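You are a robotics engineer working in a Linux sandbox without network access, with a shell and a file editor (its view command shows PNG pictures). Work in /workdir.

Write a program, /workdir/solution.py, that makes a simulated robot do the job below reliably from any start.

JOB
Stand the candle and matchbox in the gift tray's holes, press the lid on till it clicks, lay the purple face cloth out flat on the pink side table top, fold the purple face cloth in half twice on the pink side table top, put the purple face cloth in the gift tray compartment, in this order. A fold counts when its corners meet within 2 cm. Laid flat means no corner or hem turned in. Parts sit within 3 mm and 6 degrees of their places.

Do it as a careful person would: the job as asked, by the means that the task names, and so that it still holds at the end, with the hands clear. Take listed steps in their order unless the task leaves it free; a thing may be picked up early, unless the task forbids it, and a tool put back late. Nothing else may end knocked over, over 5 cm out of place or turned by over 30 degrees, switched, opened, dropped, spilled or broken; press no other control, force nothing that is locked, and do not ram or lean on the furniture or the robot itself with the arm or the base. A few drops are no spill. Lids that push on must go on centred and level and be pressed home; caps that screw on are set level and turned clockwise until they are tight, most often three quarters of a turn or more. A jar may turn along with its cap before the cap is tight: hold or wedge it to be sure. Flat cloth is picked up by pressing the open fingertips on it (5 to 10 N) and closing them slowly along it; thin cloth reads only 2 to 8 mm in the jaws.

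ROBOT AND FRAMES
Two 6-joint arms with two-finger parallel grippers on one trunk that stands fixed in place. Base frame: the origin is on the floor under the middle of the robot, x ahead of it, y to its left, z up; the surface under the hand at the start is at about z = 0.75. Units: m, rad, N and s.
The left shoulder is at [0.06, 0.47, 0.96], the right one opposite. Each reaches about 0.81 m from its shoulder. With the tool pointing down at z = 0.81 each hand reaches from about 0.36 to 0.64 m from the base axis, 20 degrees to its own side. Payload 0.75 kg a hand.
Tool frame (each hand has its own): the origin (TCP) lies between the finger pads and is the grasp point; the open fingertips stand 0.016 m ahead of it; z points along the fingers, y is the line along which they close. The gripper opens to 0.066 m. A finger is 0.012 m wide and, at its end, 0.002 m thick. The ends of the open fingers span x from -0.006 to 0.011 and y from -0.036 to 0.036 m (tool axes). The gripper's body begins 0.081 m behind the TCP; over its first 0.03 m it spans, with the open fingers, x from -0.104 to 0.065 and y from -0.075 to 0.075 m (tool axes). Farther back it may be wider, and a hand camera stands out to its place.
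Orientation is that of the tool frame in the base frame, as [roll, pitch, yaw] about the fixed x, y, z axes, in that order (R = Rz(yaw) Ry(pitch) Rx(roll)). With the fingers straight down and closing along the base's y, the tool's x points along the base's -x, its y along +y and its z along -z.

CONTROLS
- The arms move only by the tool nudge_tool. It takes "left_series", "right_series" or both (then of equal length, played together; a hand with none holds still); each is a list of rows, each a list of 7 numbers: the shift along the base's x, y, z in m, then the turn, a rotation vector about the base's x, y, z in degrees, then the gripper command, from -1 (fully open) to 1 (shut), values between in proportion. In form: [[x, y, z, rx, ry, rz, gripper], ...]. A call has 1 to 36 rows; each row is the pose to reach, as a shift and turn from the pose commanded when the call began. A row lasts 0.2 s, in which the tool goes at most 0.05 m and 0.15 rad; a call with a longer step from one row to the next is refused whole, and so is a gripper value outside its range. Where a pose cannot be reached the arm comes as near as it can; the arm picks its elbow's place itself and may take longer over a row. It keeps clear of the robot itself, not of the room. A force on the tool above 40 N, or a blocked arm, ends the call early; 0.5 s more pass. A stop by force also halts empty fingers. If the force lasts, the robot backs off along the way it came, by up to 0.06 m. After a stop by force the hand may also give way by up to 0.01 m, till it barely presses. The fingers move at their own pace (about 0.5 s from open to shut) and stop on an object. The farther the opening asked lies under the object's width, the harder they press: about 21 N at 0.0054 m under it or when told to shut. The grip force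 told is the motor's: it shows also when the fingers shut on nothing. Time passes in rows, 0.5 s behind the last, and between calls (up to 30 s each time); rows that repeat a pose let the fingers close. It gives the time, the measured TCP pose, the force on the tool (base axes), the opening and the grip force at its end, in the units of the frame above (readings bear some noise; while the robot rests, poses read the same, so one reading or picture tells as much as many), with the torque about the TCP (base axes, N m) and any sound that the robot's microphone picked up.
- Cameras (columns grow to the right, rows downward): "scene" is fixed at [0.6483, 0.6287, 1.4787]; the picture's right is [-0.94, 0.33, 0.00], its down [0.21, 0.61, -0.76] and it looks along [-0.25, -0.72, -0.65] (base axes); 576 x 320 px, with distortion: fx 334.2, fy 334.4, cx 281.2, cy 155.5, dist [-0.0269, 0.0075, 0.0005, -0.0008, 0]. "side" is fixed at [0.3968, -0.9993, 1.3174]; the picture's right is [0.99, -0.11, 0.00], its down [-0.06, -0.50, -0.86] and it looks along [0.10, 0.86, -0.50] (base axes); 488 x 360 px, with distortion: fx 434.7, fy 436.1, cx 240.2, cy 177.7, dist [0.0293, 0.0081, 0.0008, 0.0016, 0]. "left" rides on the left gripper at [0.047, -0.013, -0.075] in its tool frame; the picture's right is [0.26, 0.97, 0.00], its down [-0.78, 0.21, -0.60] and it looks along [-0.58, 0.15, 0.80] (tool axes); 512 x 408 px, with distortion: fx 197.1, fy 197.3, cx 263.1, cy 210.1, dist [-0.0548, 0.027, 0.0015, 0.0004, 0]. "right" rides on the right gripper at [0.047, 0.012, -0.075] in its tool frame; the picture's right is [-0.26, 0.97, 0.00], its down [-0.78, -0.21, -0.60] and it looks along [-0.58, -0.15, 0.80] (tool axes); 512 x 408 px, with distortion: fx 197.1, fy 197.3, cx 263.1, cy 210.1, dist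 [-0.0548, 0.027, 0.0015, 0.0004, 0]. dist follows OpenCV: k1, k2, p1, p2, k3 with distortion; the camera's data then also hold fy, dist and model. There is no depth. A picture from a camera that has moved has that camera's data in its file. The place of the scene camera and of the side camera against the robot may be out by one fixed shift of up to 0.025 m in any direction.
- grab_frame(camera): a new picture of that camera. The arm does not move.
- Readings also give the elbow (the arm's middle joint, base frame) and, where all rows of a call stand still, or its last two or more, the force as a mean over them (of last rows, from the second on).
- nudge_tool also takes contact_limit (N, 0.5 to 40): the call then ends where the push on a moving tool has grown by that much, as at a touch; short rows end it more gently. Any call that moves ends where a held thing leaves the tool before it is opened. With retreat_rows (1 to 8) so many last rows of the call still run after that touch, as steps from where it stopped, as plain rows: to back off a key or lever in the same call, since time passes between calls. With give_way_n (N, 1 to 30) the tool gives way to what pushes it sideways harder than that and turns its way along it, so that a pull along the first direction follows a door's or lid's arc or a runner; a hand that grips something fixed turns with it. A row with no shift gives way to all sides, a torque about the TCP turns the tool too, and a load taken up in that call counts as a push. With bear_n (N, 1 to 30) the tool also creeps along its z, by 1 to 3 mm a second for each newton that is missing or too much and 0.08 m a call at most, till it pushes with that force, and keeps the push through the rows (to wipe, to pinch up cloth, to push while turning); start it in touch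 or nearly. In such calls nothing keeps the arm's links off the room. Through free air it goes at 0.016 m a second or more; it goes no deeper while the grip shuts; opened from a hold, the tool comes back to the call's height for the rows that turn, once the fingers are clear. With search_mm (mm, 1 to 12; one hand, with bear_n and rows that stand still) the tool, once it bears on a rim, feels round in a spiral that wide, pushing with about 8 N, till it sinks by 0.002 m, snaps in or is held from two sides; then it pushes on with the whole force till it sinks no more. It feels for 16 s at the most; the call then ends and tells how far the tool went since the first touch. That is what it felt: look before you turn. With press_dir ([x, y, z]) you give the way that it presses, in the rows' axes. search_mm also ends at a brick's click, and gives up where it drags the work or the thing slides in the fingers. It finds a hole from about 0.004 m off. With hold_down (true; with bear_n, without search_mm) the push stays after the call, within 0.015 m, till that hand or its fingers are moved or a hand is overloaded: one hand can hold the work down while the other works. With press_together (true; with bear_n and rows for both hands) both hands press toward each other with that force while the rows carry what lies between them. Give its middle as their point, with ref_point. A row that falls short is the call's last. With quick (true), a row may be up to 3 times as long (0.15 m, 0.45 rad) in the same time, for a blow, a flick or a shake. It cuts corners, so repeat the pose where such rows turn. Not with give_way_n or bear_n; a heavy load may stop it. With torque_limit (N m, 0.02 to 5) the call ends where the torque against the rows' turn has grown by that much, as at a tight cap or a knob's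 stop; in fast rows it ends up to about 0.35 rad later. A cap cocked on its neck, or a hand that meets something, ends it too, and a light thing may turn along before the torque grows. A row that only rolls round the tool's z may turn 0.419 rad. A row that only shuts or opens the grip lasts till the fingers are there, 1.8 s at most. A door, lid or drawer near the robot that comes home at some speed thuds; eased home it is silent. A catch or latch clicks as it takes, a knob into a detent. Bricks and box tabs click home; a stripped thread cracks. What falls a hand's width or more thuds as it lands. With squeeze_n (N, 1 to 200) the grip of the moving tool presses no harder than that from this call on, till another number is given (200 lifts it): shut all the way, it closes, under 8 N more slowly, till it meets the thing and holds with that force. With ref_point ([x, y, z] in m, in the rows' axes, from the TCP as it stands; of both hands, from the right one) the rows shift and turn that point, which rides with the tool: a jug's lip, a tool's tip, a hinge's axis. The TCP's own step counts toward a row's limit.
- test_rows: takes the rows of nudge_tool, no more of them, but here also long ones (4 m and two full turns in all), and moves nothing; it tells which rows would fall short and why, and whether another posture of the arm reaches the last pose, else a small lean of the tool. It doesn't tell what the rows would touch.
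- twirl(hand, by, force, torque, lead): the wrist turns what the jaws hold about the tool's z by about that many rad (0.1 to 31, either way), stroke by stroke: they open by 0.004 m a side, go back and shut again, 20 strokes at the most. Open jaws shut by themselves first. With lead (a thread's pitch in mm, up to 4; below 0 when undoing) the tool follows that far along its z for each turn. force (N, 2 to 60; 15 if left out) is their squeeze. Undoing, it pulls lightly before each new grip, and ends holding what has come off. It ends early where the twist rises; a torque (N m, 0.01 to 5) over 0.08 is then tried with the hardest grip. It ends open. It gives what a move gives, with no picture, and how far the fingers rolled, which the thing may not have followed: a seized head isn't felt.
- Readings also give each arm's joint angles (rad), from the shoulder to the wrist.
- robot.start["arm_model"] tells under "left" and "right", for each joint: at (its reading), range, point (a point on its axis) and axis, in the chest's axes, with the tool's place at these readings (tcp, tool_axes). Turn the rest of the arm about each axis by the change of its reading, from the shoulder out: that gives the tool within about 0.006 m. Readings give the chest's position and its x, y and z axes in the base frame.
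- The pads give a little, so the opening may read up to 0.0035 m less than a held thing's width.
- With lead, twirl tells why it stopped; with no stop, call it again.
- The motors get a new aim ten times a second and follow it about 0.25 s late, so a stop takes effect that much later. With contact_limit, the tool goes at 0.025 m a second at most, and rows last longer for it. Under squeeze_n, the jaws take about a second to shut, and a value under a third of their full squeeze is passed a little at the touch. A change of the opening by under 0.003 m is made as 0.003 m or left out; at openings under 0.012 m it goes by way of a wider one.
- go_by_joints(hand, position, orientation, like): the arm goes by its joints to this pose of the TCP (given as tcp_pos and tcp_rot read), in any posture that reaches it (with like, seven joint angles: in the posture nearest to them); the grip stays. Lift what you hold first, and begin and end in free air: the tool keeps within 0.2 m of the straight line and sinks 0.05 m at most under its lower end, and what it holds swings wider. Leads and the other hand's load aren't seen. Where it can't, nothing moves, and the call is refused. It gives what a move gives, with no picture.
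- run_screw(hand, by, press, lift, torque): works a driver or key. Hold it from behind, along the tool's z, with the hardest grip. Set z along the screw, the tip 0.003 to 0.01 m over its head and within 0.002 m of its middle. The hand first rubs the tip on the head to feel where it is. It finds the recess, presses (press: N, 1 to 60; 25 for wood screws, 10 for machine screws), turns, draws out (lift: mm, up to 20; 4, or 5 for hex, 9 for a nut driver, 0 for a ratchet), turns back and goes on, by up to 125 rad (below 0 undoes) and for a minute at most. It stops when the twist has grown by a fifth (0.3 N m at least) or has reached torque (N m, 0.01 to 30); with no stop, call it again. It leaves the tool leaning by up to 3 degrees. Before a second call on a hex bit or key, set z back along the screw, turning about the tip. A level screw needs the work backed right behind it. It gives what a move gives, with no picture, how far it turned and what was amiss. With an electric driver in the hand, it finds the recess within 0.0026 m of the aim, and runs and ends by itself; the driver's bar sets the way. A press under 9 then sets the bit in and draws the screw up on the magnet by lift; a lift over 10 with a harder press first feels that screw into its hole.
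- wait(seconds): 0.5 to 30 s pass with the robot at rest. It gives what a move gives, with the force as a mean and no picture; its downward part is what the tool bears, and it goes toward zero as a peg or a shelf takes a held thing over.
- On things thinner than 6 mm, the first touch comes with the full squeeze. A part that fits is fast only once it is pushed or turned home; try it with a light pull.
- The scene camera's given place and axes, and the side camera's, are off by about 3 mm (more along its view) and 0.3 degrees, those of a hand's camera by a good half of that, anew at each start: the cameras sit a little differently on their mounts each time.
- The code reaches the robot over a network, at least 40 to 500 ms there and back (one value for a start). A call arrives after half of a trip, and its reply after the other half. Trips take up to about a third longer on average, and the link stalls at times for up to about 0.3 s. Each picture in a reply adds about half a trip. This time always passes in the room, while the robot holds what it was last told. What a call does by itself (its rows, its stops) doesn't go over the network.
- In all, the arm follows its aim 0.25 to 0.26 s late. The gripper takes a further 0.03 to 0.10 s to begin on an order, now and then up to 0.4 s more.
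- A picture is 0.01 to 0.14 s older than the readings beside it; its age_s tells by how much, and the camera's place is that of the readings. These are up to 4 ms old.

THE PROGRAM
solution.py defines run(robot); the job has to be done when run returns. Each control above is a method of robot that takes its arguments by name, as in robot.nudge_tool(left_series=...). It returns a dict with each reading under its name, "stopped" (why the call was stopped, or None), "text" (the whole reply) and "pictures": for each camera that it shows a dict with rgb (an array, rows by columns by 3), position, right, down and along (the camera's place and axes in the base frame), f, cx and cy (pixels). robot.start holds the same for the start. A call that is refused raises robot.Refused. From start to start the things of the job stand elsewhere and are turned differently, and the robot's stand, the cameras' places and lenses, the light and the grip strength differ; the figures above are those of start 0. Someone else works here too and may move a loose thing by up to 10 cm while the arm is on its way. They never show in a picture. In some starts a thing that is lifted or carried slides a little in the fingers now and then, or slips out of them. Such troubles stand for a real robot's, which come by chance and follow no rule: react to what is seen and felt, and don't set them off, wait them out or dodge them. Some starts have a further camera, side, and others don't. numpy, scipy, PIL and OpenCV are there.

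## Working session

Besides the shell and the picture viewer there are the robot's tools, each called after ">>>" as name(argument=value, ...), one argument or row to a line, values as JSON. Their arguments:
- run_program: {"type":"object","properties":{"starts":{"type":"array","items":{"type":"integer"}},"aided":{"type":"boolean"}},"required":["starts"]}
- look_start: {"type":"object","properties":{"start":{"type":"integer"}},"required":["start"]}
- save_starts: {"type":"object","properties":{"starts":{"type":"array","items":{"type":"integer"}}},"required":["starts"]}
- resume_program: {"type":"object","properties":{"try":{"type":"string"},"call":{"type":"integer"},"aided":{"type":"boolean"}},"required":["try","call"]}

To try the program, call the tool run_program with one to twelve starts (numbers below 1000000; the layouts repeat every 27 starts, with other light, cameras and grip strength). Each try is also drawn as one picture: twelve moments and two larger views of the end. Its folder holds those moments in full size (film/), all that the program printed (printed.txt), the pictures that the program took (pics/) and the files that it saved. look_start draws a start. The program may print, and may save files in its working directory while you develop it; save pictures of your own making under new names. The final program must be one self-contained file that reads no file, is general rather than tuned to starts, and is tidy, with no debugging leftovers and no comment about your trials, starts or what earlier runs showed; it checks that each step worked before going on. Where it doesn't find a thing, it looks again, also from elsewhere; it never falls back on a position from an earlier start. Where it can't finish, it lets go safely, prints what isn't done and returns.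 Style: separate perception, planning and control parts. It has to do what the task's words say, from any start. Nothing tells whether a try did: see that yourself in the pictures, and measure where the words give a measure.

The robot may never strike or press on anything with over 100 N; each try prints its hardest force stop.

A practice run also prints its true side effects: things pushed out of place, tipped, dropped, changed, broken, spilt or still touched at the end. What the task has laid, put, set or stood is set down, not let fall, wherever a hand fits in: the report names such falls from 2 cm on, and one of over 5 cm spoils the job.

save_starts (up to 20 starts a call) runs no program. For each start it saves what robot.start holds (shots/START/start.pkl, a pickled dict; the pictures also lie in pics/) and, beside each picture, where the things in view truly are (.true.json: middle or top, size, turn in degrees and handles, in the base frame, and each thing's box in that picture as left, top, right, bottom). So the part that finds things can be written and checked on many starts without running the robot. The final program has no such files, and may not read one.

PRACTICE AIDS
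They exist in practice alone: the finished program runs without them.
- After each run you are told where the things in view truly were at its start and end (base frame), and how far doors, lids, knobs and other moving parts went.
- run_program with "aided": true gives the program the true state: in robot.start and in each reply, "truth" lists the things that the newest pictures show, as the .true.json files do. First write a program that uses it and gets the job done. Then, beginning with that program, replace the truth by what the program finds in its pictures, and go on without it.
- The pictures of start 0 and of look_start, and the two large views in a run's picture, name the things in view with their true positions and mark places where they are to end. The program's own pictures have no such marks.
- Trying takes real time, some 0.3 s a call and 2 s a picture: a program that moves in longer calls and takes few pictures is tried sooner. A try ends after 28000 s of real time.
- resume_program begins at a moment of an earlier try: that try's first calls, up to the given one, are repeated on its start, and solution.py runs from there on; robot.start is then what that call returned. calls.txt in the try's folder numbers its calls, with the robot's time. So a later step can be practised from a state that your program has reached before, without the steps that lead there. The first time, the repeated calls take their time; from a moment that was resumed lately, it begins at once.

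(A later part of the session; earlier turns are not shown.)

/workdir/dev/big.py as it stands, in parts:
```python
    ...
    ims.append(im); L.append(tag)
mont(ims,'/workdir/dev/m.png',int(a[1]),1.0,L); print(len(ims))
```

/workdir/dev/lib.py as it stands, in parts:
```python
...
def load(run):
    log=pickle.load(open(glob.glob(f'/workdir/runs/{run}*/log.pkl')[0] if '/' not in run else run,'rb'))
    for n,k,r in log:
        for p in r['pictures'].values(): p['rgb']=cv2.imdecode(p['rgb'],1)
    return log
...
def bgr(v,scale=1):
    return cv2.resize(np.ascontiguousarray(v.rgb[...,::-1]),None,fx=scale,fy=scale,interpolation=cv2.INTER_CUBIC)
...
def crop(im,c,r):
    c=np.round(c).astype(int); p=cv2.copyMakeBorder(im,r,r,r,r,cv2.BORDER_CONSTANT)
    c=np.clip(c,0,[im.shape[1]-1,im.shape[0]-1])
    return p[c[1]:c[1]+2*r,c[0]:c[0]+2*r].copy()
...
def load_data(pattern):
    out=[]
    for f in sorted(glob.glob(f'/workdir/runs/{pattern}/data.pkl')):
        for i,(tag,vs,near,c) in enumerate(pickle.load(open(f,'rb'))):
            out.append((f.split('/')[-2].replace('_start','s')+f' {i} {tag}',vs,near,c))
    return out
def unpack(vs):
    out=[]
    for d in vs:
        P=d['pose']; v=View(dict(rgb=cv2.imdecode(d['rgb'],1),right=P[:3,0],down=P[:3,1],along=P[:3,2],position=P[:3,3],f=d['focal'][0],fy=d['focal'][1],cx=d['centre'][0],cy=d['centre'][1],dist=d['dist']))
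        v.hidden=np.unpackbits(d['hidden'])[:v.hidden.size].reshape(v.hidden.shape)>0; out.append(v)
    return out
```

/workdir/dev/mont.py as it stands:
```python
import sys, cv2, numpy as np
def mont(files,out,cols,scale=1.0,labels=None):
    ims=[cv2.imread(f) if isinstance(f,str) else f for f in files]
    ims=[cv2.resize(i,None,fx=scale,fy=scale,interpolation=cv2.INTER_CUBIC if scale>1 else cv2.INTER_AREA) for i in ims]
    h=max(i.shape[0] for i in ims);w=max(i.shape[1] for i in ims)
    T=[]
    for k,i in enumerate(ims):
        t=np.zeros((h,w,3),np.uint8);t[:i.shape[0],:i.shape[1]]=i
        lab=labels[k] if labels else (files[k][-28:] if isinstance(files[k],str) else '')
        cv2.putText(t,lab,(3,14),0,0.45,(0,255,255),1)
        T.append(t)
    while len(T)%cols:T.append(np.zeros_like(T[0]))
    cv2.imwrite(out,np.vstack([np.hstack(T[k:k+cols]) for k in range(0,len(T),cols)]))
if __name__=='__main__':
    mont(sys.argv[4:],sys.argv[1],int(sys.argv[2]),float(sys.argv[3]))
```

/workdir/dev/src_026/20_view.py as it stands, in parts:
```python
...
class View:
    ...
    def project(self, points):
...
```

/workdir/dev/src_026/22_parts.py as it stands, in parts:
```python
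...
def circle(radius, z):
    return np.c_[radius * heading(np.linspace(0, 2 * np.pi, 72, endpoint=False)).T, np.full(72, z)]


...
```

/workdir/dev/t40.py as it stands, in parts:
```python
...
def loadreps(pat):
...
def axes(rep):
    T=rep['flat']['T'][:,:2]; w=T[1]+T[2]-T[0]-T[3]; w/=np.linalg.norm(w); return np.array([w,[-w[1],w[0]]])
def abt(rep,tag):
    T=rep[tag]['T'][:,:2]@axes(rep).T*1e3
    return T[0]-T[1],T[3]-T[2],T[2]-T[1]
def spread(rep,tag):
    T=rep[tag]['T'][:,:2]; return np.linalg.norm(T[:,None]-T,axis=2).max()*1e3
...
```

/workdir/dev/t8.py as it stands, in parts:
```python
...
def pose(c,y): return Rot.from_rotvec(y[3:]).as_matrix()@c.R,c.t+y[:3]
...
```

```bash
cd /workdir; cat dev/src/10_base.py dev/src/24_cloth.py dev/src/30_control.py dev/src/40_start.py dev/src/50_run.py
```

```text
"""Pack a gift tray with two arms: candle, matchbox, lid, then a flattened and folded face cloth.

The file has four parts: geometry, perception, control and planning. The motors' readings are a
few degrees out, so every hand picture is also used to calibrate its arm against the edges of the
table and the tray. Planning and control work in these corrected poses (4 x 4 matrices, base frame).
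"""
from copy import copy
from dataclasses import dataclass
from functools import cache
from itertools import product

import cv2
import numpy as np
from scipy.ndimage import gaussian_filter1d, map_coordinates, maximum_filter1d
from scipy.spatial.transform import Rotation

# Sizes of the things, in metres. The tray's frame has its y towards the compartment.
TABLE_Z = 0.75
TABLE_HALF = np.array([0.2605, 0.61])
TRAY_HALF = np.array([0.102, 0.141])
TRAY_HEIGHT = 0.0243
TRAY_FLOOR = 0.005
ROUND_HOLE = np.array([0.0421, -0.0986])
SLOT = np.array([-0.0561, -0.0987])
COMPARTMENT = np.array([0.0, 0.039])
COMPARTMENT_HALF = 0.095
CLOTH_SIDE = 0.27
CLOTH_THICKNESS = 0.004

# What the hands keep clear of: the front and the height of the robot's platform, and the parts
# of the table, in its frame, from an x and a y on, that hold other things up to a height.
PLATFORM = (0.205, 0.135)
CLUTTER = [(0.135, 0.075, 0.11), (0.09, 0.29, 0.13), (-0.3, 0.52, 0.06), (0.25, -1.0, 1.0)]

# The gripper, in its tool frame. A finger's outline is given for zero opening: both corners of
# its tip and a point on each of the two edges that lead back from them. The body's is one half.
FULL_OPENING = 0.066
FINGERTIP = np.array([0.003, 0.0, 0.016])
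FINGER_END = np.array([[-0.004, 0.0, 0.015], [0.009, 0.0, 0.017]])
FINGER_OUTLINE = np.array([[8.25, 0.62, 17.96], [-0.64, -0.5, 14.93],
                           [18.75, 18.47, -29.87], [-17.28, 4.18, -30.08]]) / 1000
HAND_BODY = np.array([[0.065, 0.02], [0.02, 0.075], [-0.02, 0.075], [-0.055, 0.03], [-0.104, 0.02]])
SIDES = ("left", "right")
UP = np.array([0.0, 0.0, 1.0])


class Unfinished(Exception):
    """A step cannot be completed."""


# ======================================================================================
# Geometry
# ======================================================================================

def unit(vector):
    return vector / (np.linalg.norm(vector, axis=-1, keepdims=True) + 1e-12)


def heading(angle):
    return np.array([np.cos(angle), np.sin(angle)])


def bearing(vector):
    return np.arctan2(vector[1], vector[0])


def left_of(vector):
    return unit(np.array([-vector[1], vector[0]]))


def crossing(point, direction, other_point, other_direction):
    share = np.linalg.lstsq(np.c_[direction, -other_direction], other_point - point, rcond=None)[0][0]
    return point + share * direction


def wrap(angle, period=2 * np.pi):
    return (angle + period / 2) % period - period / 2


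def at_height(xy, height=0.0):
    """Points of the plan, raised to a height over the table."""
    xy = np.asarray(xy, float)[..., :2]
    return np.concatenate([xy, np.full(xy.shape[:-1] + (1,), TABLE_Z + height)], axis=-1)


def turn(rotvec):
    return cv2.Rodrigues(np.asarray(rotvec, float))[0]


def rotvec_of(matrix):
    return Rotation.from_matrix(matrix[:3, :3]).as_rotvec()


def frame(rotation=np.eye(3), origin=(0, 0, 0)):
    pose = np.eye(4)
    pose[:3, :3], pose[:3, 3] = rotation, origin
    return pose


def invert(pose):
    return frame(pose[:3, :3].T, -pose[:3, :3].T @ pose[:3, 3])


def carry(pose, points):
    return np.asarray(points) @ pose[:3, :3].T + pose[:3, 3]


def shifted(pose, shift):
    return frame(pose[:3, :3], pose[:3, 3] + shift)


def twisted(pose, twist):
    """The pose shifted by twist[:3] and turned about its own origin by twist[3:]."""
    return frame(turn(twist[3:]) @ pose[:3, :3], pose[:3, 3] + twist[:3])


def twist_between(start, end):
    return np.r_[end[:3, 3] - start[:3, 3], rotvec_of(end[:3, :3] @ start[:3, :3].T)]


def on_table(x, y, yaw):
    return frame(turn(UP * yaw), (x, y, TABLE_Z))


def rectangle(half):
    return np.array([[-1, -1], [1, -1], [1, 1], [-1, 1]]) * np.asarray(half, float)


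def upright(yaw):
    """A hand's rotation with the fingers straight down. Its camera looks along the yaw, its jaws close across it."""
    return turn(UP * yaw) @ np.diag([-1.0, 1.0, -1.0])


def leaning(rotation, lean, towards):
    """A hand's rotation with the fingers swung towards a bearing."""
    return turn(np.r_[heading(towards - np.pi / 2), 0] * lean) @ rotation


def tip_pose(tip, rotation):
    return frame(rotation, np.asarray(tip) - rotation @ FINGERTIP)


def hand_pose(tip, yaw, lean=0.0, towards=None):
    return tip_pose(tip, leaning(upright(yaw), lean, yaw if towards is None else towards))


def yaw_of(pose):
    return bearing([pose[1, 1], -pose[0, 1]])


def hand_points(pose, gap):
    """Points that outline a hand's fingers and body."""
    finger = np.concatenate(np.linspace(FINGER_OUTLINE[:2], FINGER_OUTLINE[2:], 5)) + [0, gap / 2, 0]
    half = np.concatenate([finger] + [np.c_[HAND_BODY, np.full(len(HAND_BODY), z)] for z in (-0.081, -0.12)])
    return carry(pose, np.r_[half, half * [1, -1, 1]])


def distance_between(poses, gap=0.0):
    """The room that is left between the two hands."""
    left, right = (hand_points(poses[side], gap) for side in SIDES)
    return np.linalg.norm(left[:, None] - right, axis=2).min()


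def room_over(points, tops):
    """The least distance between points and things that reach from the table up to their tops."""
    offsets = points[:, None] - tops
    return np.linalg.norm(np.maximum(offsets, [-np.inf, -np.inf, 0]), axis=2).min()


class Linkage:
    """Kinematics of one arm."""

    def __init__(self, model, chest):
        self.real = np.any(model["axis"], axis=1)
        self.zero = np.array(model["at"])[self.real]
        self.limits = np.array(model["range"])[self.real]
        self.axes = unit(np.array(model["axis"])[self.real]) @ chest[:3, :3].T
        self.points = carry(chest, np.array(model["point"])[self.real])
        axes = Rotation.from_matrix(np.transpose(model["tool_axes"])).as_matrix()
        self.tool = chest @ frame(axes, model["tcp"])
        self.shoulder = self.points[1]

    def forward(self, angles):
        """Tool pose, its Jacobian and the joints' places."""
        pose, axes, points = np.eye(4), [], []
        for axis, point, angle in zip(self.axes, self.points, angles - self.zero):
            axes.append(pose[:3, :3] @ axis)
            points.append(carry(pose, point))
            rotation = turn(axis * angle)
            pose = pose @ frame(rotation, point - rotation @ point)
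        pose, axes, points = pose @ self.tool, np.array(axes), np.array(points)
        return pose, np.r_[np.cross(axes, pose[:3, 3] - points).T, axes.T], points

    def inverse(self, pose, angles):
        """Joint angles for a pose, found from nearby ones."""
        for _ in range(25):
            now, jacobian, _ = self.forward(angles)
            error = twist_between(now, pose)
            if np.linalg.norm(error) < 2e-4:
                break
            step = np.linalg.solve(jacobian.T @ jacobian + 2e-4 * np.eye(6), jacobian.T @ error)
            angles = np.clip(angles + step / max(1, np.abs(step).max() / 0.5), *self.limits.T)
        return angles

    def stretch(self, pose):
        """Distance from the shoulder to the wrist that a tool pose needs."""
        wrist = carry(pose @ invert(self.tool), self.points[4])
        return np.linalg.norm(wrist - self.shoulder)

    def azimuth(self, point):
        return bearing(np.asarray(point)[:2] - self.shoulder[:2])


def cloth_points(view, world):
    """Points all over the cloth, as far as a view shows it, at the height of a heap."""
    for blob in blobs(shrunk(view.purple & view.table & ~view.hidden, 1), 250):
        points = view.ground(np.argwhere(blob)[:, ::-1], 0.01)
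        cells = np.unique(np.round(points[~world.is_cluttered(points), :2] / 0.008), axis=0)
        if len(cells) > 60:
            return at_height(0.008 * cells, 0.025)
    return np.zeros((0, 3))


@dataclass
class Corner:
    """A corner of the cloth's outline, with the straight runs that leave it."""

    point: np.ndarray
    runs: np.ndarray
    doubt: float

    @property
    def inward(self):
        return unit(unit(self.runs).sum(axis=0))


def layer_heights(layers):
    """The heights between which the edges of a stack of cloth lie."""
    return np.unique([CLOTH_THICKNESS, 0.006 * layers - 0.002])


class Outline:
    """The cloth as seen from above, put together from views."""

    CELL = 0.001

    def __init__(self, views, near, heights=(CLOTH_THICKNESS,), reach=0.33):
        self.origin = np.asarray(near)[:2] - reach
        span = np.arange(0, 2 * reach, self.CELL)
        grid = self.origin + np.stack(np.meshgrid(span, span), axis=-1)
        cover, self.light = np.full((2,) + grid.shape[:2], 2.0)
        for view, height in product(views, heights):
            uv = view.project(at_height(grid, height))
            seen = sample(view.hidden | shrunk(view.dark & ~view.purple & view.table, 2), uv, outside=1) == 0
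            cover = np.where(seen, np.minimum(cover, sample(view.purple, uv)), cover)
            self.light = np.where(seen, sample(view.colour[2], uv), self.light)
        found = blobs(grown(shrunk((cover > 0.5) & (cover < 2), 1), 1), 400)
        self.area, self.corners, self.whole = 0.0, [], False
        self.points, self.cut = np.zeros((0, 2)), np.zeros(0, bool)
        if not found:
            return
        contour = max(cv2.findContours(np.uint8(found[0]), cv2.RETR_EXTERNAL, cv2.CHAIN_APPROX_NONE)[0], key=len)
        self.area = cv2.contourArea(contour) * self.CELL ** 2
        ring = np.r_[contour[:, 0], contour[:1, 0]].astype(float)
        way = np.r_[0, np.cumsum(np.linalg.norm(np.diff(ring, axis=0), axis=1))]
        ring = np.transpose([np.interp(np.arange(0, way[-1]), way, values) for values in ring.T])
        self.cut = sample(grown(cover == 2, 4), ring, outside=1) > 0
        self.whole = self.cut.mean() < 0.02
        self.points = self.origin + self.CELL * gaussian_filter1d(ring, 1.0, axis=0, mode="wrap")
        self.middle = self.origin + self.CELL * np.argwhere(found[0]).mean(axis=0)[::-1]
        self.corners = sorted(self._find_corners(), key=lambda corner: corner.doubt)

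    def corner_near(self, point, within):
        near = [corner for corner in self.corners if np.linalg.norm(corner.point - point) < within]
        return min(near, key=lambda corner: np.linalg.norm(corner.point - point), default=None)

    def edge_points(self, spacing=30):
        """Evenly spaced points of the outline, as blunt corners."""
        for index in range(0, len(self.points), spacing):
            along = self.points[(index + 15) % len(self.points)] - self.points[index - 15]
            inward = -left_of(along)
            if not self.cut[index] and np.linalg.norm(along) > 0.025:
                yield Corner(self.points[index], 0.01 * (inward + np.outer([1, -1], unit(along))), None)

    def edge_shift(self, ends, way):
        """How far along a way the outline's edge now lies from the line between two points."""
        along = (self.points - ends[0]) @ (ends[1] - ends[0]) / np.sum((ends[1] - ends[0]) ** 2)
        across = (self.points - ends[0] - np.outer(along, ends[1] - ends[0])) @ way
        close = (np.abs(along - 0.5) < 0.42) & (np.abs(across) < 0.03) & ~self.cut
        return np.median(across[close]) if close.sum() > 20 else 0.0

    def box(self):
        """Corners of the rectangle that the outline's straight parts lie on, counter-clockwise."""
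        corners = cv2.boxPoints(cv2.minAreaRect(np.float32(self.points))).astype(float)
        corners = corners[np.argsort(np.arctan2(*(corners - corners.mean(axis=0)).T[::-1]))]
        for _ in range(2):
            lines = []
            for a, b in zip(corners, np.roll(corners, -1, axis=0)):
                along, across = (self.points - a) @ (b - a) / np.sum((b - a) ** 2), (self.points - a) @ left_of(b - a)
                close = (np.abs(along - 0.5) < 0.42) & (across < 0.03)
                slope, offset = np.polyfit(along[close], across[close], 1) if close.sum() > 20 else (0, 0)
                lines.append((a + offset * left_of(b - a), b - a + slope * left_of(b - a)))
            corners = np.array([crossing(*lines[k - 1], *lines[k]) for k in range(4)])
        return corners

    def misfit(self, corners):
        """The greatest distance between the outline and a polygon, either way."""
        polygon = np.concatenate([np.linspace(a, b, 100) for a, b in zip(corners, np.roll(corners, -1, axis=0))])
        distances = np.linalg.norm(polygon[:, None] - self.points[::2], axis=2)
        return max(distances.min(axis=0).max(), distances.min(axis=1).max())

    def _find_corners(self):
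        ahead, behind = (unit(np.roll(self.points, step, axis=0) - self.points) for step in (-16, 16))
        convex = ahead[:, 0] * behind[:, 1] < ahead[:, 1] * behind[:, 0]
        sharpness = np.where(convex, np.sum(ahead * behind, axis=1), -1)
        peaks = (sharpness > -0.65) & (sharpness == maximum_filter1d(sharpness, 25, mode="wrap"))
        for index in np.flatnonzero(peaks):
            points, cut = np.roll(self.points, -index, axis=0), np.roll(self.cut, -index)
            if not cut[np.arange(-15, 15)].any():
                yield self._corner(points, cut)

    def _corner(self, points, cut):
        """The corner at the first point of an outline, and how much it differs from a cloth's own."""
        lines, bends = [], []
        for side in (points, points[::-1]):
            middle = side[6:34].mean(axis=0)
            _, spread, axes = np.linalg.svd(side[6:34] - middle)
            lines.append((middle, axes[0] * np.sign(axes[0] @ (middle - points[0]))))
            bends.append(spread[1] / np.sqrt(28))
        (first, along), (second, other) = lines
        point = crossing(first, along, second, other)
        blunt = np.linalg.norm(points - point, axis=1).min()
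        point = point if blunt < 0.006 else points[0]
        runs = []
        for side, (middle, direction) in zip((points, points[::-1]), lines):
            offsets = side[6:300] - point
            astray = np.abs(offsets @ left_of(direction)) > 0.003 + 0.12 * (offsets @ direction)
            runs.append(direction * max(0.01, offsets[np.argmax(np.r_[astray[1:], True])] @ direction))
        inside = point + np.mgrid[0.006:0.04:0.002, 0.006:0.04:0.002].reshape(2, -1).T @ [along, other]
        shading = np.std(sample(self.light, (inside - self.origin) / self.CELL))
        skew = abs(np.arcsin(along @ other))
        doubt = skew / 0.2 + blunt / 0.003 + sum(bends) / 0.001 + shading / 0.08
        return Corner(point, np.array(runs), doubt)
# ======================================================================================
# Control
# ======================================================================================

def in_steps(tracks, shift, angle):
    """Lists of poses, filled in alike so that no step is longer than a shift or an angle."""
    filled = [track[:1] for track in tracks]
    for legs in zip(*(zip(track, track[1:]) for track in tracks)):
        twists = np.array([twist_between(*leg) for leg in legs])
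        count = int((np.linalg.norm(twists.reshape(-1, 2, 3), axis=2) / [shift, angle]).max()) + 1
        for poses, (start, _), twist in zip(filled, legs, twists):
            poses += [twisted(start, twist * (k + 1) / count) for k in range(count)]
    return filled


class Hands:
    """Moves the arms to corrected poses, takes pictures and keeps the world up to date."""

    LONGEST = 0.59
    FRICTION = np.array([3.5, 13, 9.5, 3.5, 5, 6.5]) / 1000

    def __init__(self, robot, world):
        self.robot, self.world, self.heard = robot, world, ""
        self.gap = {side: FULL_OPENING for side in SIDES}
        self.lag = {side: np.zeros(6) for side in SIDES}

    def posture(self, side, tip, rotation=None, spare=np.zeros(3)):
        """A pose with the fingertips at tip, leaning away from a rotation no more than the arm's reach needs.

        From there the hand can go on by the shift spare.
        """
        azimuth = self.world.linkage[side].azimuth(tip)
        rotation = upright(azimuth) if rotation is None else rotation
        for lean in np.arange(0, 0.91, 0.02):
            pose = tip_pose(tip, leaning(rotation, lean, azimuth))
            if self.reaches(side, pose) and self.reaches(side, shifted(pose, spare)):
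                break
        return pose

    def reaches(self, side, pose):
        return self.world.linkage[side].stretch(pose) < self.LONGEST

    def _nudge(self, series, **options):
        reply = self.robot.nudge_tool(**{side + "_series": rows for side, rows in series.items()}, **options)
        self.world.take_readings(reply)
        self.heard += str(reply.get("heard", ""))
        if reply["stopped"] or "bear_n" in options:
            self.lag.update({side: np.zeros(6) for side in series})
        return reply

    def _row(self, side, twist=np.zeros(6)):
        grip = np.clip(1 - 2 * self.gap[side] / FULL_OPENING, -1, 1)
        return [float(value) for value in np.r_[twist[:3], np.degrees(twist[3:]), grip]]

    def _aims(self, side, poses):
        """What to command for each pose: its reading, led by the lag that friction gives each joint."""
        linkage, lag = self.world.linkage[side], self.lag[side]
        angles = last = linkage.inverse(poses[0], self.world.angles[side])
        aims = []
        for pose in poses:
            reading, angles = self.world.reading_for(side, pose, angles)
            moved = np.abs(angles - last) > 0.001
            lag, last = np.where(moved, np.sign(angles - last) * self.FRICTION, lag), np.where(moved, angles, last)
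            aims.append(twisted(reading, linkage.forward(angles)[1] @ lag))
        self.lag[side] = lag
        return aims

    def follow(self, paths, pace=0.035, **options):
        """Take the hands together through their lists of poses. Tells whether nothing stopped them."""
        sides = list(paths)
        tracks = in_steps([[self.world.tool(side)] + list(paths[side]) for side in sides], pace, 0.12)
        aims = in_steps([self._aims(side, track[:23]) for side, track in zip(sides, tracks)], 0.049, 0.147)
        series = {side: [self._row(side, twist_between(track[0], pose)) for pose in track[1:37]]
                  for side, track in zip(sides, aims)}
        if self._nudge(series, **options)["stopped"]:
            return False
        return len(tracks[0]) <= 23 or self.follow({side: track[23:] for side, track in zip(sides, tracks)}, pace, **options)

    def miss(self, side, pose):
        """How far the hand is from a pose, with a turn counted as the shift it makes 4 cm away."""
        twist = twist_between(self.world.tool(side), pose)
        return np.hypot(np.linalg.norm(twist[:3]), 0.04 * np.linalg.norm(twist[3:]))

    def settle(self, goals, within=0.0015, tries=3):
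        """Move to poses, and correct for what the soft joints fall short."""
        for _ in range(tries):
            paths = {side: [pose] for side, pose in goals.items() if self.miss(side, pose) > within}
            if not paths or not self.follow(paths, 0.02):
                break

    def route(self, side, goal, height):
        """Poses that lead up to a height over the table, across, and down to a goal."""
        linkage, now = self.world.linkage[side], self.world.tool(side)
        ends = [shifted(pose, UP * max(0, TABLE_Z + height - carry(pose, FINGERTIP)[2])) for pose in (now, goal)]
        tips = [carry(pose, FINGERTIP) for pose in ends]
        rolls = [wrap(yaw_of(pose) - linkage.azimuth(tip)) for pose, tip in zip(ends, tips)]
        middle = np.mean(tips, axis=0)
        halfway = frame(turn(UP * (np.mean(rolls) - rolls[0] + linkage.azimuth(middle) - linkage.azimuth(tips[0])))
                        @ now[:3, :3], np.mean(ends, axis=0)[:3, 3])
        way = ends[:1] + [halfway] * int(abs(rolls[1] - rolls[0]) > 2) + ends[1:]
        return [self.within_reach(side, pose) for pose in way] + [goal]

    def within_reach(self, side, pose):
        linkage = self.world.linkage[side]
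        excess = max(0, linkage.stretch(pose) - self.LONGEST - 0.005)
        return shifted(pose, -1.1 * excess * np.r_[heading(linkage.azimuth(pose[:3, 3])), 0])

    def travel(self, goals, height=0.11, pace=0.04):
        routes = {side: self.route(side, goal, height) for side, goal in goals.items()}
        longest = max(map(len, routes.values()))
        return self.follow({side: way[:1] * (longest - len(way)) + way for side, way in routes.items()}, pace)

    def shift(self, sides, shift, pace=0.02):
        return self.follow({side: [self.within_reach(side, shifted(self.world.tool(side), shift))] for side in sides}, pace)

    def grip(self, sides, gap, rows=1, drift=None, **options):
        """Bring the jaws to a gap, in as many equal steps as rows, while each hand drifts by a shift."""
        series, start = {side: [] for side in sides}, dict(self.gap)
        for share in np.linspace(0, 1, rows + 1)[1:]:
            for side in sides:
                self.gap[side] = start[side] + share * (gap - start[side])
                series[side].append(self._row(side, share * np.r_[drift[side] if drift else np.zeros(3), 0, 0, 0]))
        return self._nudge(series, **options)

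    def press(self, sides, force, seconds=1.0, **options):
        """Creep straight down and bear on what is there."""
        series = {side: [self._row(side)] * int(np.ceil(seconds / 0.2)) for side in sides}
        return self._nudge(series, bear_n=force, press_dir=[0, 0, -1], **options)

    def touch(self, poses, force):
        """Come down gently to poses just over a surface, and bear on it."""
        self.follow({side: [shifted(pose, UP * rise) for rise in (0.025, 0.012, 0)] for side, pose in poses.items()}, 0.012)
        self.press(list(poses), force, 0.8)

    def slide_jaws(self, still, gap, force):
        """Shut or open the jaws while they bear down, so that the finger that lies a given way stays put."""
        drift = {side: way * 0.6 * (self.gap[side] - gap) for side, way in still.items()}
        self.grip(list(still), gap, 4, drift, bear_n=force, press_dir=[0, 0, -1])
        self.grip(list(still), gap)

    def drag(self, side, twist, force):
        """Shift and turn a hand while it bears down."""
        count = int(np.linalg.norm(twist * [1, 1, 1, 0.2, 0.2, 0.2]) / 0.012) + 2
        rows = [self._row(side, share * twist) for share in np.linspace(0, 1, count)[1:]]
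        self._nudge({side: rows}, bear_n=force, press_dir=[0, 0, -1])

    def rest(self, side, height=0.2):
        """A pose out of the other hand's way."""
        across = 0.42 if side == "left" else -0.15
        return self.posture(side, carry(self.world.table, [0.1 - TABLE_HALF[0], across, height]))

    def holds(self, side):
        return self.world.opening[side] > self.gap[side] + 0.0012

    def viewpoint(self, side, target, distance, lean=0.0):
        """A hand pose whose camera has a point in the clear part of its picture."""
        mount = self.world.mount[side]
        spot = carry(mount, distance * unit(np.array([0.0, -0.55, 1.0])))
        yaw = self.world.linkage[side].azimuth(target)
        for lean in np.arange(lean, 1.0, 0.04):
            rotation = hand_pose(target, yaw, lean)[:3, :3]
            pose = frame(rotation, target - rotation @ spot)
            if self.reaches(side, pose):
                break
        return pose

    def picture(self, camera):
        return self.robot.grab_frame(camera=camera)["pictures"][camera]

    def look(self, side, covered=None):
        """Take a picture with a hand's camera and calibrate the arm by it, but for what is covered in it."""
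        view = self.world.hand_view(side, self.picture(side))
        if covered:
            view.covered = covered(view)
        self.world.register([view])
        if view.tray_match < 0.25:
            self.world.refind_tray(view, View(self.picture("scene")))
        return view

    def look_at(self, side, target, distance, lean=0.0):
        self.travel({side: self.viewpoint(side, target, distance, lean)})
        return self.look(side)

# ======================================================================================
# Planning
# ======================================================================================

def get_bearings(hands):
    """Find the table and the tray, and calibrate both arms by them."""
    world, pictures = hands.world, hands.robot.start["pictures"]
    for attempt in range(4):
        first = [world.hand_view(side, pictures[side]) for side in SIDES]
        views = [View(pictures["scene"])] + first
        if world.find_table(views) and world.find_tray(views):
            hands.travel({"left": hands.viewpoint("left", world.in_tray([0, 0.12]), 0.33),
                          "right": hands.viewpoint("right", world.in_tray([0, -0.2]), 0.4)})
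            second = [world.hand_view(side, hands.picture(side)) for side in SIDES]
            if world.calibrate(first + second):
                for view in second:
                    world.register([view])
                if world.orient_tray(second[1]):
                    return
        hands.travel({side: hands.posture(side, at_height([0.35 + 0.04 * attempt, sign * (0.4 - 0.06 * attempt)], 0.3))
                      for side, sign in zip(SIDES, (1, -1))}, 0.2)
        pictures = {camera: hands.picture(camera) for camera in ("scene",) + SIDES}
    raise Unfinished("the tray was not found")


def lookouts(world):
    """Points to look at, one after another, so as to see all of the table that the right hand works on."""
    spots = [(-0.1, -0.36), (0.07, -0.13), (0.09, -0.42), (-0.1, -0.1), (-0.15, -0.5), (0.0, 0.1)]
    return list(carry(world.table, np.c_[spots, np.zeros(len(spots))]))
def withdraw(hands):
    """Set down whatever is held, and take the hands clear of the work."""
    for side in SIDES:
        if hands.holds(side):
            hands.follow({side: [shifted(hands.world.tool(side), UP * (TABLE_Z - hands.world.tip(side)[2]))]}, contact_limit=8)
            hands.grip([side], FULL_OPENING, 3)
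    hands.travel({side: hands.rest(side) for side in SIDES}, 0.15)


def run(robot):
    hands = Hands(robot, World(robot.start))
    parts, cloth = PartWork(hands), ClothWork(hands)
    steps = [("find the tray", lambda: get_bearings(hands)),
             ("look over the table", parts.take_stock),
             ("stand the candle in its hole", lambda: parts.fit(CANDLE)),
             ("stand the matchbox in its slot", lambda: parts.fit(MATCHBOX)),
             ("put the lid on", lambda: parts.fit(LID)),
             ("press the lid home", parts.press_lid),
             ("lay the cloth out and fold it twice", cloth.fold),
             ("put the cloth in the compartment", cloth.stow)]
    for done, (_, step) in enumerate(steps):
        try:
            step()
        except (Unfinished, robot.Refused) as trouble:
            print(f"Stopped: {trouble}. Not done: {'; '.join(name for name, _ in steps[done:])}.")
            break
    withdraw(hands)
```

```bash
cd /workdir; cat > dev/t53.py <<'E'
import sys; sys.path.insert(0,'/workdir/dev')
from t40 import *
reps=loadreps(sys.argv[1])
def P(r,tag): return r[tag]['T'][:,:2]@axes(r).T*1e3
print('fold1: e0 - aim, e3 - aim')
E=[]
for r in reps:
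    if 'first' in r:
        A,B,_=abt(r,'first'); E.append(np.r_[A,B]-r['flat']['aim1'].ravel()*1e3)
E=np.array(E); print(E.mean(0),E.std(0))
print('fold2: dA dB T')
D=[]
for r in reps:
    if 'second' in r and spread(r,'second')<60:
        A,B,_=abt(r,'first'); A2,B2,T=abt(r,'second'); D.append(np.r_[A2-A,B2-B,T]); 
        p=P(r,'second'); print(r['flat']['start'],r['flat']['rep'],np.r_[A,B],D[-1],'| rel', (p-p.mean(0)).ravel())
D=np.array(D); print(D.mean(0),D.std(0))
print('pack')
D=[]
for r in reps:
    if 'pack' in r:
        a=np.concatenate(abt(r,'slide')); b=np.concatenate(abt(r,'pack')); D.append(b-a); p=r['flat']['p']
        q=P(r,'pack'); print(r['flat']['start'],r['flat']['rep'],p['PACK_DEPTH'],p['PACK_STEP'],p['PACK_PIN'],D[-1],'| rel',(q-q.mean(0)).ravel(), r['pack lifted']['widths'][0]*1e3, r['pack']['T'][:,2]*1e3-750)
D=np.array(D); print(D.mean(0),D.std(0))
E
python3 dev/t53.py '027*'
```

```text
fold1: e0 - aim, e3 - aim
[ -6.7   6.7 -10.8  -1.9] [5.8 4.4 4.2 4.5]
fold2: dA dB T
54 0 [-8.3  8.7 -1.   1. ] [ 6.8  6.3  0.1 -2.  -1.4 10. ] | rel [-0.2  6.5  1.3 -8.5 -0.1  1.5 -1.   0.5]
54 1 [  1.4  18.1  -3.7 -10.1] [  0.6 -18.    1.    1.    1.7  11.1] | rel [ 1.4 -3.2 -0.6 -3.3  1.   7.8 -1.7 -1.3]
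55 0 [ 7.6 15.2 -3.  -0.1] [-2.8 -6.1  3.   1.1 -0.2  6. ] | rel [ 3.7  3.6 -1.1 -5.5 -1.3  0.5 -1.3  1.5]
55 1 [-5.9  9.5 -8.2  2.3] [ 3.7  3.3  5.2 -1.6 -2.7  7.8] | rel [ 0.5  5.6  2.6 -7.3 -0.   0.5 -3.1  1.2]
56 0 [-7.8 13.6 -4.  -0.2] [ 2.1 -0.9  1.2 -2.9 -2.6 10.9] | rel [-2.3  4.9  3.5 -7.8  0.8  3.1 -2.  -0.1]
56 1 [ -2.5  20.9 -14.9  -5.4] [  3.6 -22.9  -0.1   3.    6.3  -9.8] | rel [ 1.4  4.   0.3  6.   6.6 -3.8 -8.3 -6.2]
57 0 [ 5.6 18.1 -5.9 -4.1] [  4.6 -25.9   2.    0.    0.9   6. ] | rel [ 8.2 -7.8 -2.  -0.  -1.1  6.  -5.   1.9]
58 0 [ 5.1 13.4 -1.3  3.9] [ 3.1 -1.8  1.1 -0.9  1.6  6.1] | rel [ 5.4  4.9 -2.8 -6.7 -1.2 -0.6 -1.4  2.4]
58 1 [ 7.8 12.8 -4.6  6.6] [ 1.7 -6.9  0.  -0.   9.1 -0.1] | rel [ 3.7  2.9 -5.7 -3.1  3.3 -3.2 -1.3  3.4]
59 0 [ 7.4 20.9 -8.9  3.2] [-20.6 -30.6   2.   -1.    3.2   8.9] | rel [ -9.7 -12.3   3.5  -2.6   6.6   6.4  -0.3   8.5]
59 1 [ 2.  16.2 -3.1  1.8] [  5.  -14.7  -2.   -0.1   1.9   2.1] | rel [ 5.5 -0.4 -1.4 -1.8  0.5  0.3 -4.6  2. ]
65 0 [11.  6. -4. -2.] [10.  4.  4.  1. 13.  1.] | rel [  9.3   7.2 -11.8  -2.7   1.2  -1.8   1.2  -2.8]
[ 1.5 -9.5  1.4 -0.2  2.5  5. ] [ 7.3 12.   1.9  1.5  4.5  5.7]
pack
54 0 0.052 0.008 False [-5.  -0.2  1.1 -3.  -6.2  5.8] | rel [ -0.9   4.2   5.6 -10.6  -1.9   5.2  -2.8   1.1] 12.200000000000001 [20. 32.  8. 14.]
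54 1 0.052 0.008 True [-3.2  6.9 -1.1  2.  -0.1  3. ] | rel [-0.   0.2  1.2 -7.7  0.8  7.3 -2.   0.2] 12.6 [20. 26.  8. 14.]
55 0 0.04 0.008 True [-6.1  3.8 -5.  -0.1 -1.2  7. ] | rel [ 0.7  3.3  3.  -9.7  0.7  3.3 -4.3  3.1] 9.2 [21. 28. 10. 15.]
55 1 0.04 0.016 False [-5.6  6.5  0.2 -2.  -5.9 10.5] | rel [ -1.5   5.9   7.2 -13.4  -1.3   3.9  -4.3   3.6] 7.8 [23. 29.  8. 17.]
56 0 0.052 0.016 False [-1.1  0.9  2.   0.1 -5.3  4.7] | rel [ -1.2   3.4   6.6 -10.1  -2.3   4.4  -3.1   2.3] 12.8 [22. 27. 10. 15.]
56 1 0.04 0.008 True [-4.   0.9 -1.9 -5.  -7.3 11.8] | rel [  2.   -0.4   6.    1.7   3.9   3.6 -11.9  -4.8] 9.0 [14. 17.  8. 14.]
57 0 0.052 0.016 True [-2.  -0.  -1.   2.  -1.9 -3. ] | rel [ 8.6 -5.8 -0.5 -0.  -1.6  4.  -6.5  1.8] 12.4 [19. 30. 10. 15.]
58 0 0.052 0.008 False [-5.1  0.6  3.2 -2.8 -8.3  4.4] | rel [ 4.2  4.3  3.1 -8.8 -4.7  2.7 -2.6  1.8] 12.9 [22. 26. 10. 15.]
58 1 0.052 0.008 True [-5.2  1.5  2.5 -4.8 -6.4  3.4] | rel [ 2.9  3.5 -1.4 -3.9  0.3 -0.7 -1.9  1.1] 11.700000000000001 [18. 26.  8. 14.]
59 0 0.052 0.008 True [14.   0.7 -3.1 -5.9 11.1  2.8] | rel [ -3.2 -12.2  -5.1  -3.2   9.2   9.6  -0.9   5.8] 11.1 [19. 41. 11. 15.]
59 1 0.04 0.008 False [ -8.3   4.5   3.6  -9.8 -12.1  17.2] | rel [ 4.7 -2.5  6.1 -9.4 -4.2 10.  -6.6  1.8] 9.700000000000001 [12. 20.  8. 15.]
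65 0 0.04 0.008 True [-9.  3. -1.  3. -3. -3.] | rel [ 4.5 10.  -6.5 -2.   1.5 -5.   0.5 -3. ] 8.6 [17. 25.  8. 13.]
[-3.4  2.4 -0.  -2.2 -3.9  5.4] [5.7 2.4 2.5 3.6 5.5 5.6]
```

```bash
cd /workdir; ls runs/027_start59 runs/027_start59/pics | head -80; cat dev/lib.py | head -80
```

```text
runs/027_start59:
calls.txt
data.pkl
film
film.png
log.pkl
pics
printed.txt
rec.pkl
solution.py
trace.txt

runs/027_start59/pics:
000_left.json
000_left.png
000_right.json
000_right.png
000_scene.json
000_scene.png
000_side.json
000_side.png
002_left.json
002_left.png
003_right.json
003_right.png
006_right.json
006_right.png
007_scene.json
007_scene.png
009_right.json
009_right.png
012_right.json
012_right.png
014_right.json
014_right.png
030_left.json
030_left.png
032_left.json
032_left.png
035_right.json
035_right.png
036_left.json
036_left.png
056_left.json
056_left.png
058_right.json
058_right.png
059_left.json
059_left.png
082_left.json
082_left.png
084_left.json
084_left.png
087_right.json
087_right.png
088_left.json
088_left.png
095_scene.json
095_scene.png
097_right.json
097_right.png
098_left.json
098_left.png
103_scene.json
103_scene.png
108_left.json
108_left.png
111_left.json
111_left.png
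113_left.json
113_left.png
120_scene.json
120_scene.png
122_left.json
122_left.png
126_scene.json
126_scene.png
131_left.json
131_left.png
140_left.json
import sys,glob,json,pickle,time
for _f in sorted(glob.glob('/workdir/dev/src/*.py')): exec(compile(open(_f).read(),_f,'exec'))
np.set_printoptions(precision=2,suppress=True,linewidth=200)
sys.path.insert(0,'/workdir/dev')
from mont import mont
def load(run):
    log=pickle.load(open(glob.glob(f'/workdir/runs/{run}*/log.pkl')[0] if '/' not in run else run,'rb'))
    for n,k,r in log:
        for p in r['pictures'].values(): p['rgb']=cv2.imdecode(p['rgb'],1)
    return log
class Replay:
    """Feeds a run's logged replies to a program."""
    class Refused(Exception): pass
    class End(Exception): pass
    def __init__(s,log,hook=None):
        s.log=log; s.n=0; s.start=log[0][2]; s.truth={}; s._t(s.start)
    def _t(s,r):
        for t in r.get('truth',[]) or []: s.truth[t['name']]=t
    def __getattr__(s,name):
        def call(**kw):
            s.n+=1
            if s.n>=len(s.log) or s.log[s.n][0]!=name: raise Replay.End(f'{s.n} {name}')
            s._t(s.log[s.n][2]); return s.log[s.n][2]
        return call
def bgr(v,scale=1):
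    return cv2.resize(np.ascontiguousarray(v.rgb[...,::-1]),None,fx=scale,fy=scale,interpolation=cv2.INTER_CUBIC)
def draw(im,uv,col,scale=1,closed=True,dots=False):
    P=np.round(((np.asarray(uv)+0.5)*scale-0.5)*16).astype(np.int32)
    if dots:
        for p in P: cv2.circle(im,tuple(map(int,p)),16,col,-1,cv2.LINE_AA,4)
    else: cv2.polylines(im,[P],closed,col,1,cv2.LINE_AA,4)
def crop(im,c,r):
    c=np.round(c).astype(int); p=cv2.copyMakeBorder(im,r,r,r,r,cv2.BORDER_CONSTANT)
    c=np.clip(c,0,[im.shape[1]-1,im.shape[0]-1])
    return p[c[1]:c[1]+2*r,c[0]:c[0]+2*r].copy()
def plan_image(views,near,reach=0.25,cell=0.001,height=0.004):
    """Rectified picture, x up and y to the left; returns it and a function from plan to pixels."""
    span=np.arange(reach,-reach,-cell); X,Y=np.meshgrid(near[0]+span,near[1]+span,indexing='ij')
    grid=at_height(np.stack([X,Y],-1),height); im=np.zeros(X.shape+(3,),np.uint8)
    for v in views:
        uv=v.project(grid).astype(np.float32); seen=sample(v.hidden,uv,outside=1)==0
        im[seen]=cv2.remap(np.ascontiguousarray(v.rgb[...,::-1]),uv[...,0],uv[...,1],cv2.INTER_CUBIC)[seen]
    return im,lambda p:((np.array(near[:2])+reach-np.asarray(p)[...,:2])/cell)[...,::-1]
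def show_outline(views,o,near,true=None,reach=0.22,cell=0.00125):
    im,f=plan_image(views,near,reach,cell)
    if o.area:
        for c in o.corners:
            col=(0,255,0) if c.doubt<3.5 else (0,255,255) if c.doubt<5.5 else (0,0,255)
            draw(im,f(np.array([c.point+unit(c.runs[0])*0.02,c.point,c.point+unit(c.runs[1])*0.02])),col,closed=False)
            cv2.putText(im,'%.1f'%c.doubt,tuple(np.int32(f(c.point-c.inward*0.018))+[-10,4]),0,0.4,col,1)
    if true is not None:
        for k,p in enumerate(true): cv2.circle(im,tuple(np.int32(np.round(f(p)))),3,(255,255,255),1); cv2.putText(im,str(k),tuple(np.int32(f(p))+[4,-4]),0,0.35,(255,255,255),1)
    return im
def load_data(pattern):
    out=[]
    for f in sorted(glob.glob(f'/workdir/runs/{pattern}/data.pkl')):
        for i,(tag,vs,near,c) in enumerate(pickle.load(open(f,'rb'))):
            out.append((f.split('/')[-2].replace('_start','s')+f' {i} {tag}',vs,near,c))
    return out
def unpack(vs):
    out=[]
    for d in vs:
        P=d['pose']; v=View(dict(rgb=cv2.imdecode(d['rgb'],1),right=P[:3,0],down=P[:3,1],along=P[:3,2],position=P[:3,3],f=d['focal'][0],fy=d['focal'][1],cx=d['centre'][0],cy=d['centre'][1],dist=d['dist']))
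        v.hidden=np.unpackbits(d['hidden'])[:v.hidden.size].reshape(v.hidden.shape)>0; out.append(v)
    return out
```

```bash
cd /workdir; cat > dev/t54.py <<'E'
exec(open('/workdir/dev/lib.py').read())
D=load_data('027_start59')
for i,d in enumerate(D): print(i,d[0],len(d[1]))
E
python3 dev/t54.py; python3 - <<'E'
import json,glob
f=sorted(glob.glob('/workdir/shots/*/pics/*scene.true.json'))[0]
for t in json.load(open(f)) if isinstance(json.load(open(f)),list) else json.load(open(f)).get('things',[]):
    if 'cloth' in t['name']: print(t)
E
cat dev/wlib.py
```

```text
0 027s59 0 survey1 1
1 027s59 1 survey1 2
2 027s59 2 survey1 1
3 027s59 3 survey1 2
4 027s59 4 0 hover first right 1
5 027s59 5 0 hover first left 1
6 027s59 6 0 aim first right 1
7 027s59 7 0 aim first left 1
8 027s59 8 survey2 2
9 027s59 9 0 hover second left 1
10 027s59 10 0 aim second left 1
11 027s59 11 survey4 1
12 027s59 12 survey4 1
13 027s59 13 0 hover pack right 1
14 027s59 14 survey4 1
15 027s59 15 survey1 1
16 027s59 16 survey1 2
17 027s59 17 survey1 1
18 027s59 18 survey1 2
19 027s59 19 1 hover first right 1
20 027s59 20 1 hover first left 1
21 027s59 21 1 aim first right 1
22 027s59 22 1 aim first left 1
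23 027s59 23 survey2 2
24 027s59 24 1 hover second left 1
25 027s59 25 1 aim second left 1
26 027s59 26 survey4 1
27 027s59 27 survey4 1
28 027s59 28 1 hover pack right 1
29 027s59 29 survey4 1
{'name': 'purple face cloth', 'centre': [0.615, -0.498, 0.77], 'corners': [[0.712, -0.435, 0.754], [0.569, -0.402, 0.765], [0.598, -0.641, 0.753], [0.68, -0.601, 0.77]], 'top_z': 0.807, 'own_corners': [[0.635, -0.425, 0.756], [0.559, -0.487, 0.753], [0.598, -0.641, 0.753], [0.712, -0.435, 0.754]], 'lies_open': 0.36, 'box': [170, 103, 212, 136]}
def spy(cls, name, after=None, before=None):
    f = getattr(cls, name)
    def g(self, *a, **k):
        if before: before(self, *a)
        r = f(self, *a, **k)
        if after: after(self, r, *a)
        return r
    setattr(cls, name, g)
def mm(v, d=0): return str(np.round(np.asarray(v) * 1e3, d).tolist()).replace('.0,', ',').replace('.0]', ']').replace(' ', '').replace('-0,', '0,').replace('-0]', '0]')
def aided(): return truth('gift tray') is not None
def tr_rel(word):
    t, y = truth(word), truth('gift tray')
    if t is None: return np.zeros(3), dict(tilt=0, yaw=0)
    return carry(invert(on_table(*y['centre'][:2], np.radians(y['yaw'] + 90))), np.array(t['centre'])), t
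def _T(): return np.array(truth('cloth')['own_corners']) if aided() else np.zeros((4, 3))
def spread4():
    T = _T(); return round(float(np.linalg.norm(T[:, None, :2] - T[:, :2], axis=2).max() * 1e3))
def rel(cw):
    T = _T()[cw.idx]; T = np.c_[cw.measure(T[:, :2]) - cw.measure(T[1, :2]), T[:, 2] - 0.75]
    return ' '.join(mm(T[k]) for k in (0, 3, 2))
DATA = []
def keep(tag, views, cw):
    DATA.append((tag, [dict(rgb=cv2.imencode('.png', v.rgb)[1], pose=v.pose, focal=v.focal, centre=v.centre, dist=v.distortion, hidden=np.packbits(v.hidden)) for v in views], np.array(cw.near),
                 dict(truth('cloth') or {}, idx=getattr(cw, 'idx', None), n=cw.hands.robot.n, tray=cw.world.tray, table=cw.world.table, true_tray=truth('gift tray'))))
    _pk.dump(DATA, open('data.pkl', 'wb'))
spy(Outline, '__init__', lambda s, r, views, *a: setattr(s, 'views', list(views)))
spy(Sighting, 'track', lambda s, r, pose, *a: note('TRACK', s.solid.name, 'tray %.2f' % getattr(s.view, 'tray_match', -1), None if r is None else (mm(twist_between(pose, r), 1), 'est-true', mm(carry(invert(s.world.tray), r[:3, 3]) - tr_rel(s.solid.name)[0], 1))))
spy(Sighting, 'in_jaws', lambda s, r, pose, tool: note('JAWS' if np.abs(twist_between(pose, r) * [1, 1, 1, .04, .04, .04]).max() < 0.003 else 'R SLIP', s.solid.name, mm(twist_between(invert(tool) @ pose, invert(tool) @ r)[[0, 2, 4]], 1), 'est-true', mm(carry(invert(s.world.tray), r[:3, 3]) - tr_rel(s.solid.name)[0], 1)))
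spy(PartWork, 'plan_grasp', lambda s, r, solid, pose: note('GRASP', solid.name, 'lean %.2f yaw %.0f gap %.3f room %.3f' % (np.arccos(-r[0][2, 2]), np.degrees(yaw_of(r[0])), r[1], room_over(hand_points(*r), s.obstacles(solid)))))
spy(PartWork, 'pick_up', lambda s, r, solid: r or note('R nopick', solid.name, s.hands.robot.n))
spy(PartWork, 'is_home', lambda s, r, solid: r or note('R nothome', solid.name, s.hands.robot.n))
spy(PartWork, 'set_aside', lambda s, r, solid: note('R aside', solid.name, s.hands.robot.n))
spy(PartWork, 'is_seated', lambda s, r, solid: note('R', solid.name, '' if r else 'NOT', s.hands.robot.n, mm(tr_rel(solid.name)[0] - np.r_[FITS[solid].place, 0]), round(tr_rel(solid.name)[1]['tilt'])))
spy(PartWork, 'press_lid', lambda s, r: note('R click', s.hands.robot.n))
spy(World, 'refind_tray', lambda s, r, view, o: note('R refind %.2f' % view.tray_match))
spy(Hands, 'settle', lambda s, r, goals, *a: note('SETTLED', *[mm(twist_between(s.world.tool(h), g), 1) for h, g in goals.items()]))
def _survey(s, o, layers=1):
    keep('survey%d' % layers, o.views, s); c = truth('cloth') or {}
    note('SURVEY', layers, len(o.views), c.get('lies_open'), c.get('top_z'), mm(s.measure(_T()[:, :2]).ravel()), mm(np.linalg.norm(o.box() - np.roll(o.box(), 1, 0), axis=1)) + ' %.1f' % (o.misfit(o.box()) * 1e3) if o.whole else '')
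spy(ClothWork, 'survey', _survey)
def _flat(s, corners):
    T0 = _T(); s.idx = [np.argmin(np.linalg.norm(T0[:, :2] - c, axis=1)) for c in corners]
    note('R FLAT', s.hands.robot.n, (truth('cloth') or {}).get('lies_open'), mm(s.measure(corners)[[0, 2]].ravel()))
spy(ClothWork, 'flatten', _flat)
def _folded(s, r, layers):
    T = _T()[s.idx]; e = s.measure(T[[0, 3], :2]) - s.measure(T[[1, 2], :2])
    note('R', s.stage, '' if r is not None else 'NO', *([mm(e[0]), mm(e[1])] if layers == 2 else [spread4()]))
spy(ClothWork, 'folded_corners', _folded)
for _n in ('first_fold', 'second_fold', 'slide', 'pack'):
    spy(ClothWork, _n, before=lambda s, *a, n=_n: setattr(s, 'stage', n.replace('_fold', '')))
spy(ClothWork, 'pick_up', lambda s, r, pinches, *a: note('R w' if getattr(s, 'stage', '') == 'pack' else 'PINCH', r, mm([s.world.opening[p.side] for p in pinches], 1)))
spy(ClothWork, 'stretch', lambda s, r: note('STRETCH', mm(r)))
spy(ClothWork, 'recover', before=lambda s: note('LOST'))
spy(ClothWork, 'stow', lambda s, r: note('R at', mm(np.array((truth('cloth') or dict(centre=[0, 0]))['centre'][:2]) - s.world.in_tray(COMPARTMENT)[:2]), s.hands.robot.n))
```

```bash
cd /workdir; cat > dev/t55.py <<'E'
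exec(open('/workdir/dev/lib.py').read())
D=[d for d in load_data('027*') if 'hover pack' in d[0]]
ims=[]
for tag,vs,near,c in D:
    v=unpack(vs)[0]; T=np.array(c['own_corners'])[c['idx']]
    S=3; im=bgr(v,S); uv=v.project(T)
    mid=v.project(T.mean(0))
    for k,p in enumerate(uv):
        q=tuple(np.int32((p+0.5)*S)); cv2.circle(im,q,2,(0,255,255),-1); cv2.putText(im,str(k),(q[0]+4,q[1]-4),0,0.4,(0,255,255),1)
    im=crop(im,(mid+0.5)*S,160); cv2.putText(im,tag[4:10]+' d=%.2f'%np.linalg.norm(v.pose[:3,3]-T.mean(0)),(3,14),0,0.5,(255,255,255),1); ims.append(im)
rows=[np.hstack(ims[i:i+4]) for i in range(0,12,4)]
cv2.imwrite('/workdir/dev/m.png',np.vstack(rows))
E
python3 dev/t55.py
```

```text
(no output)
```

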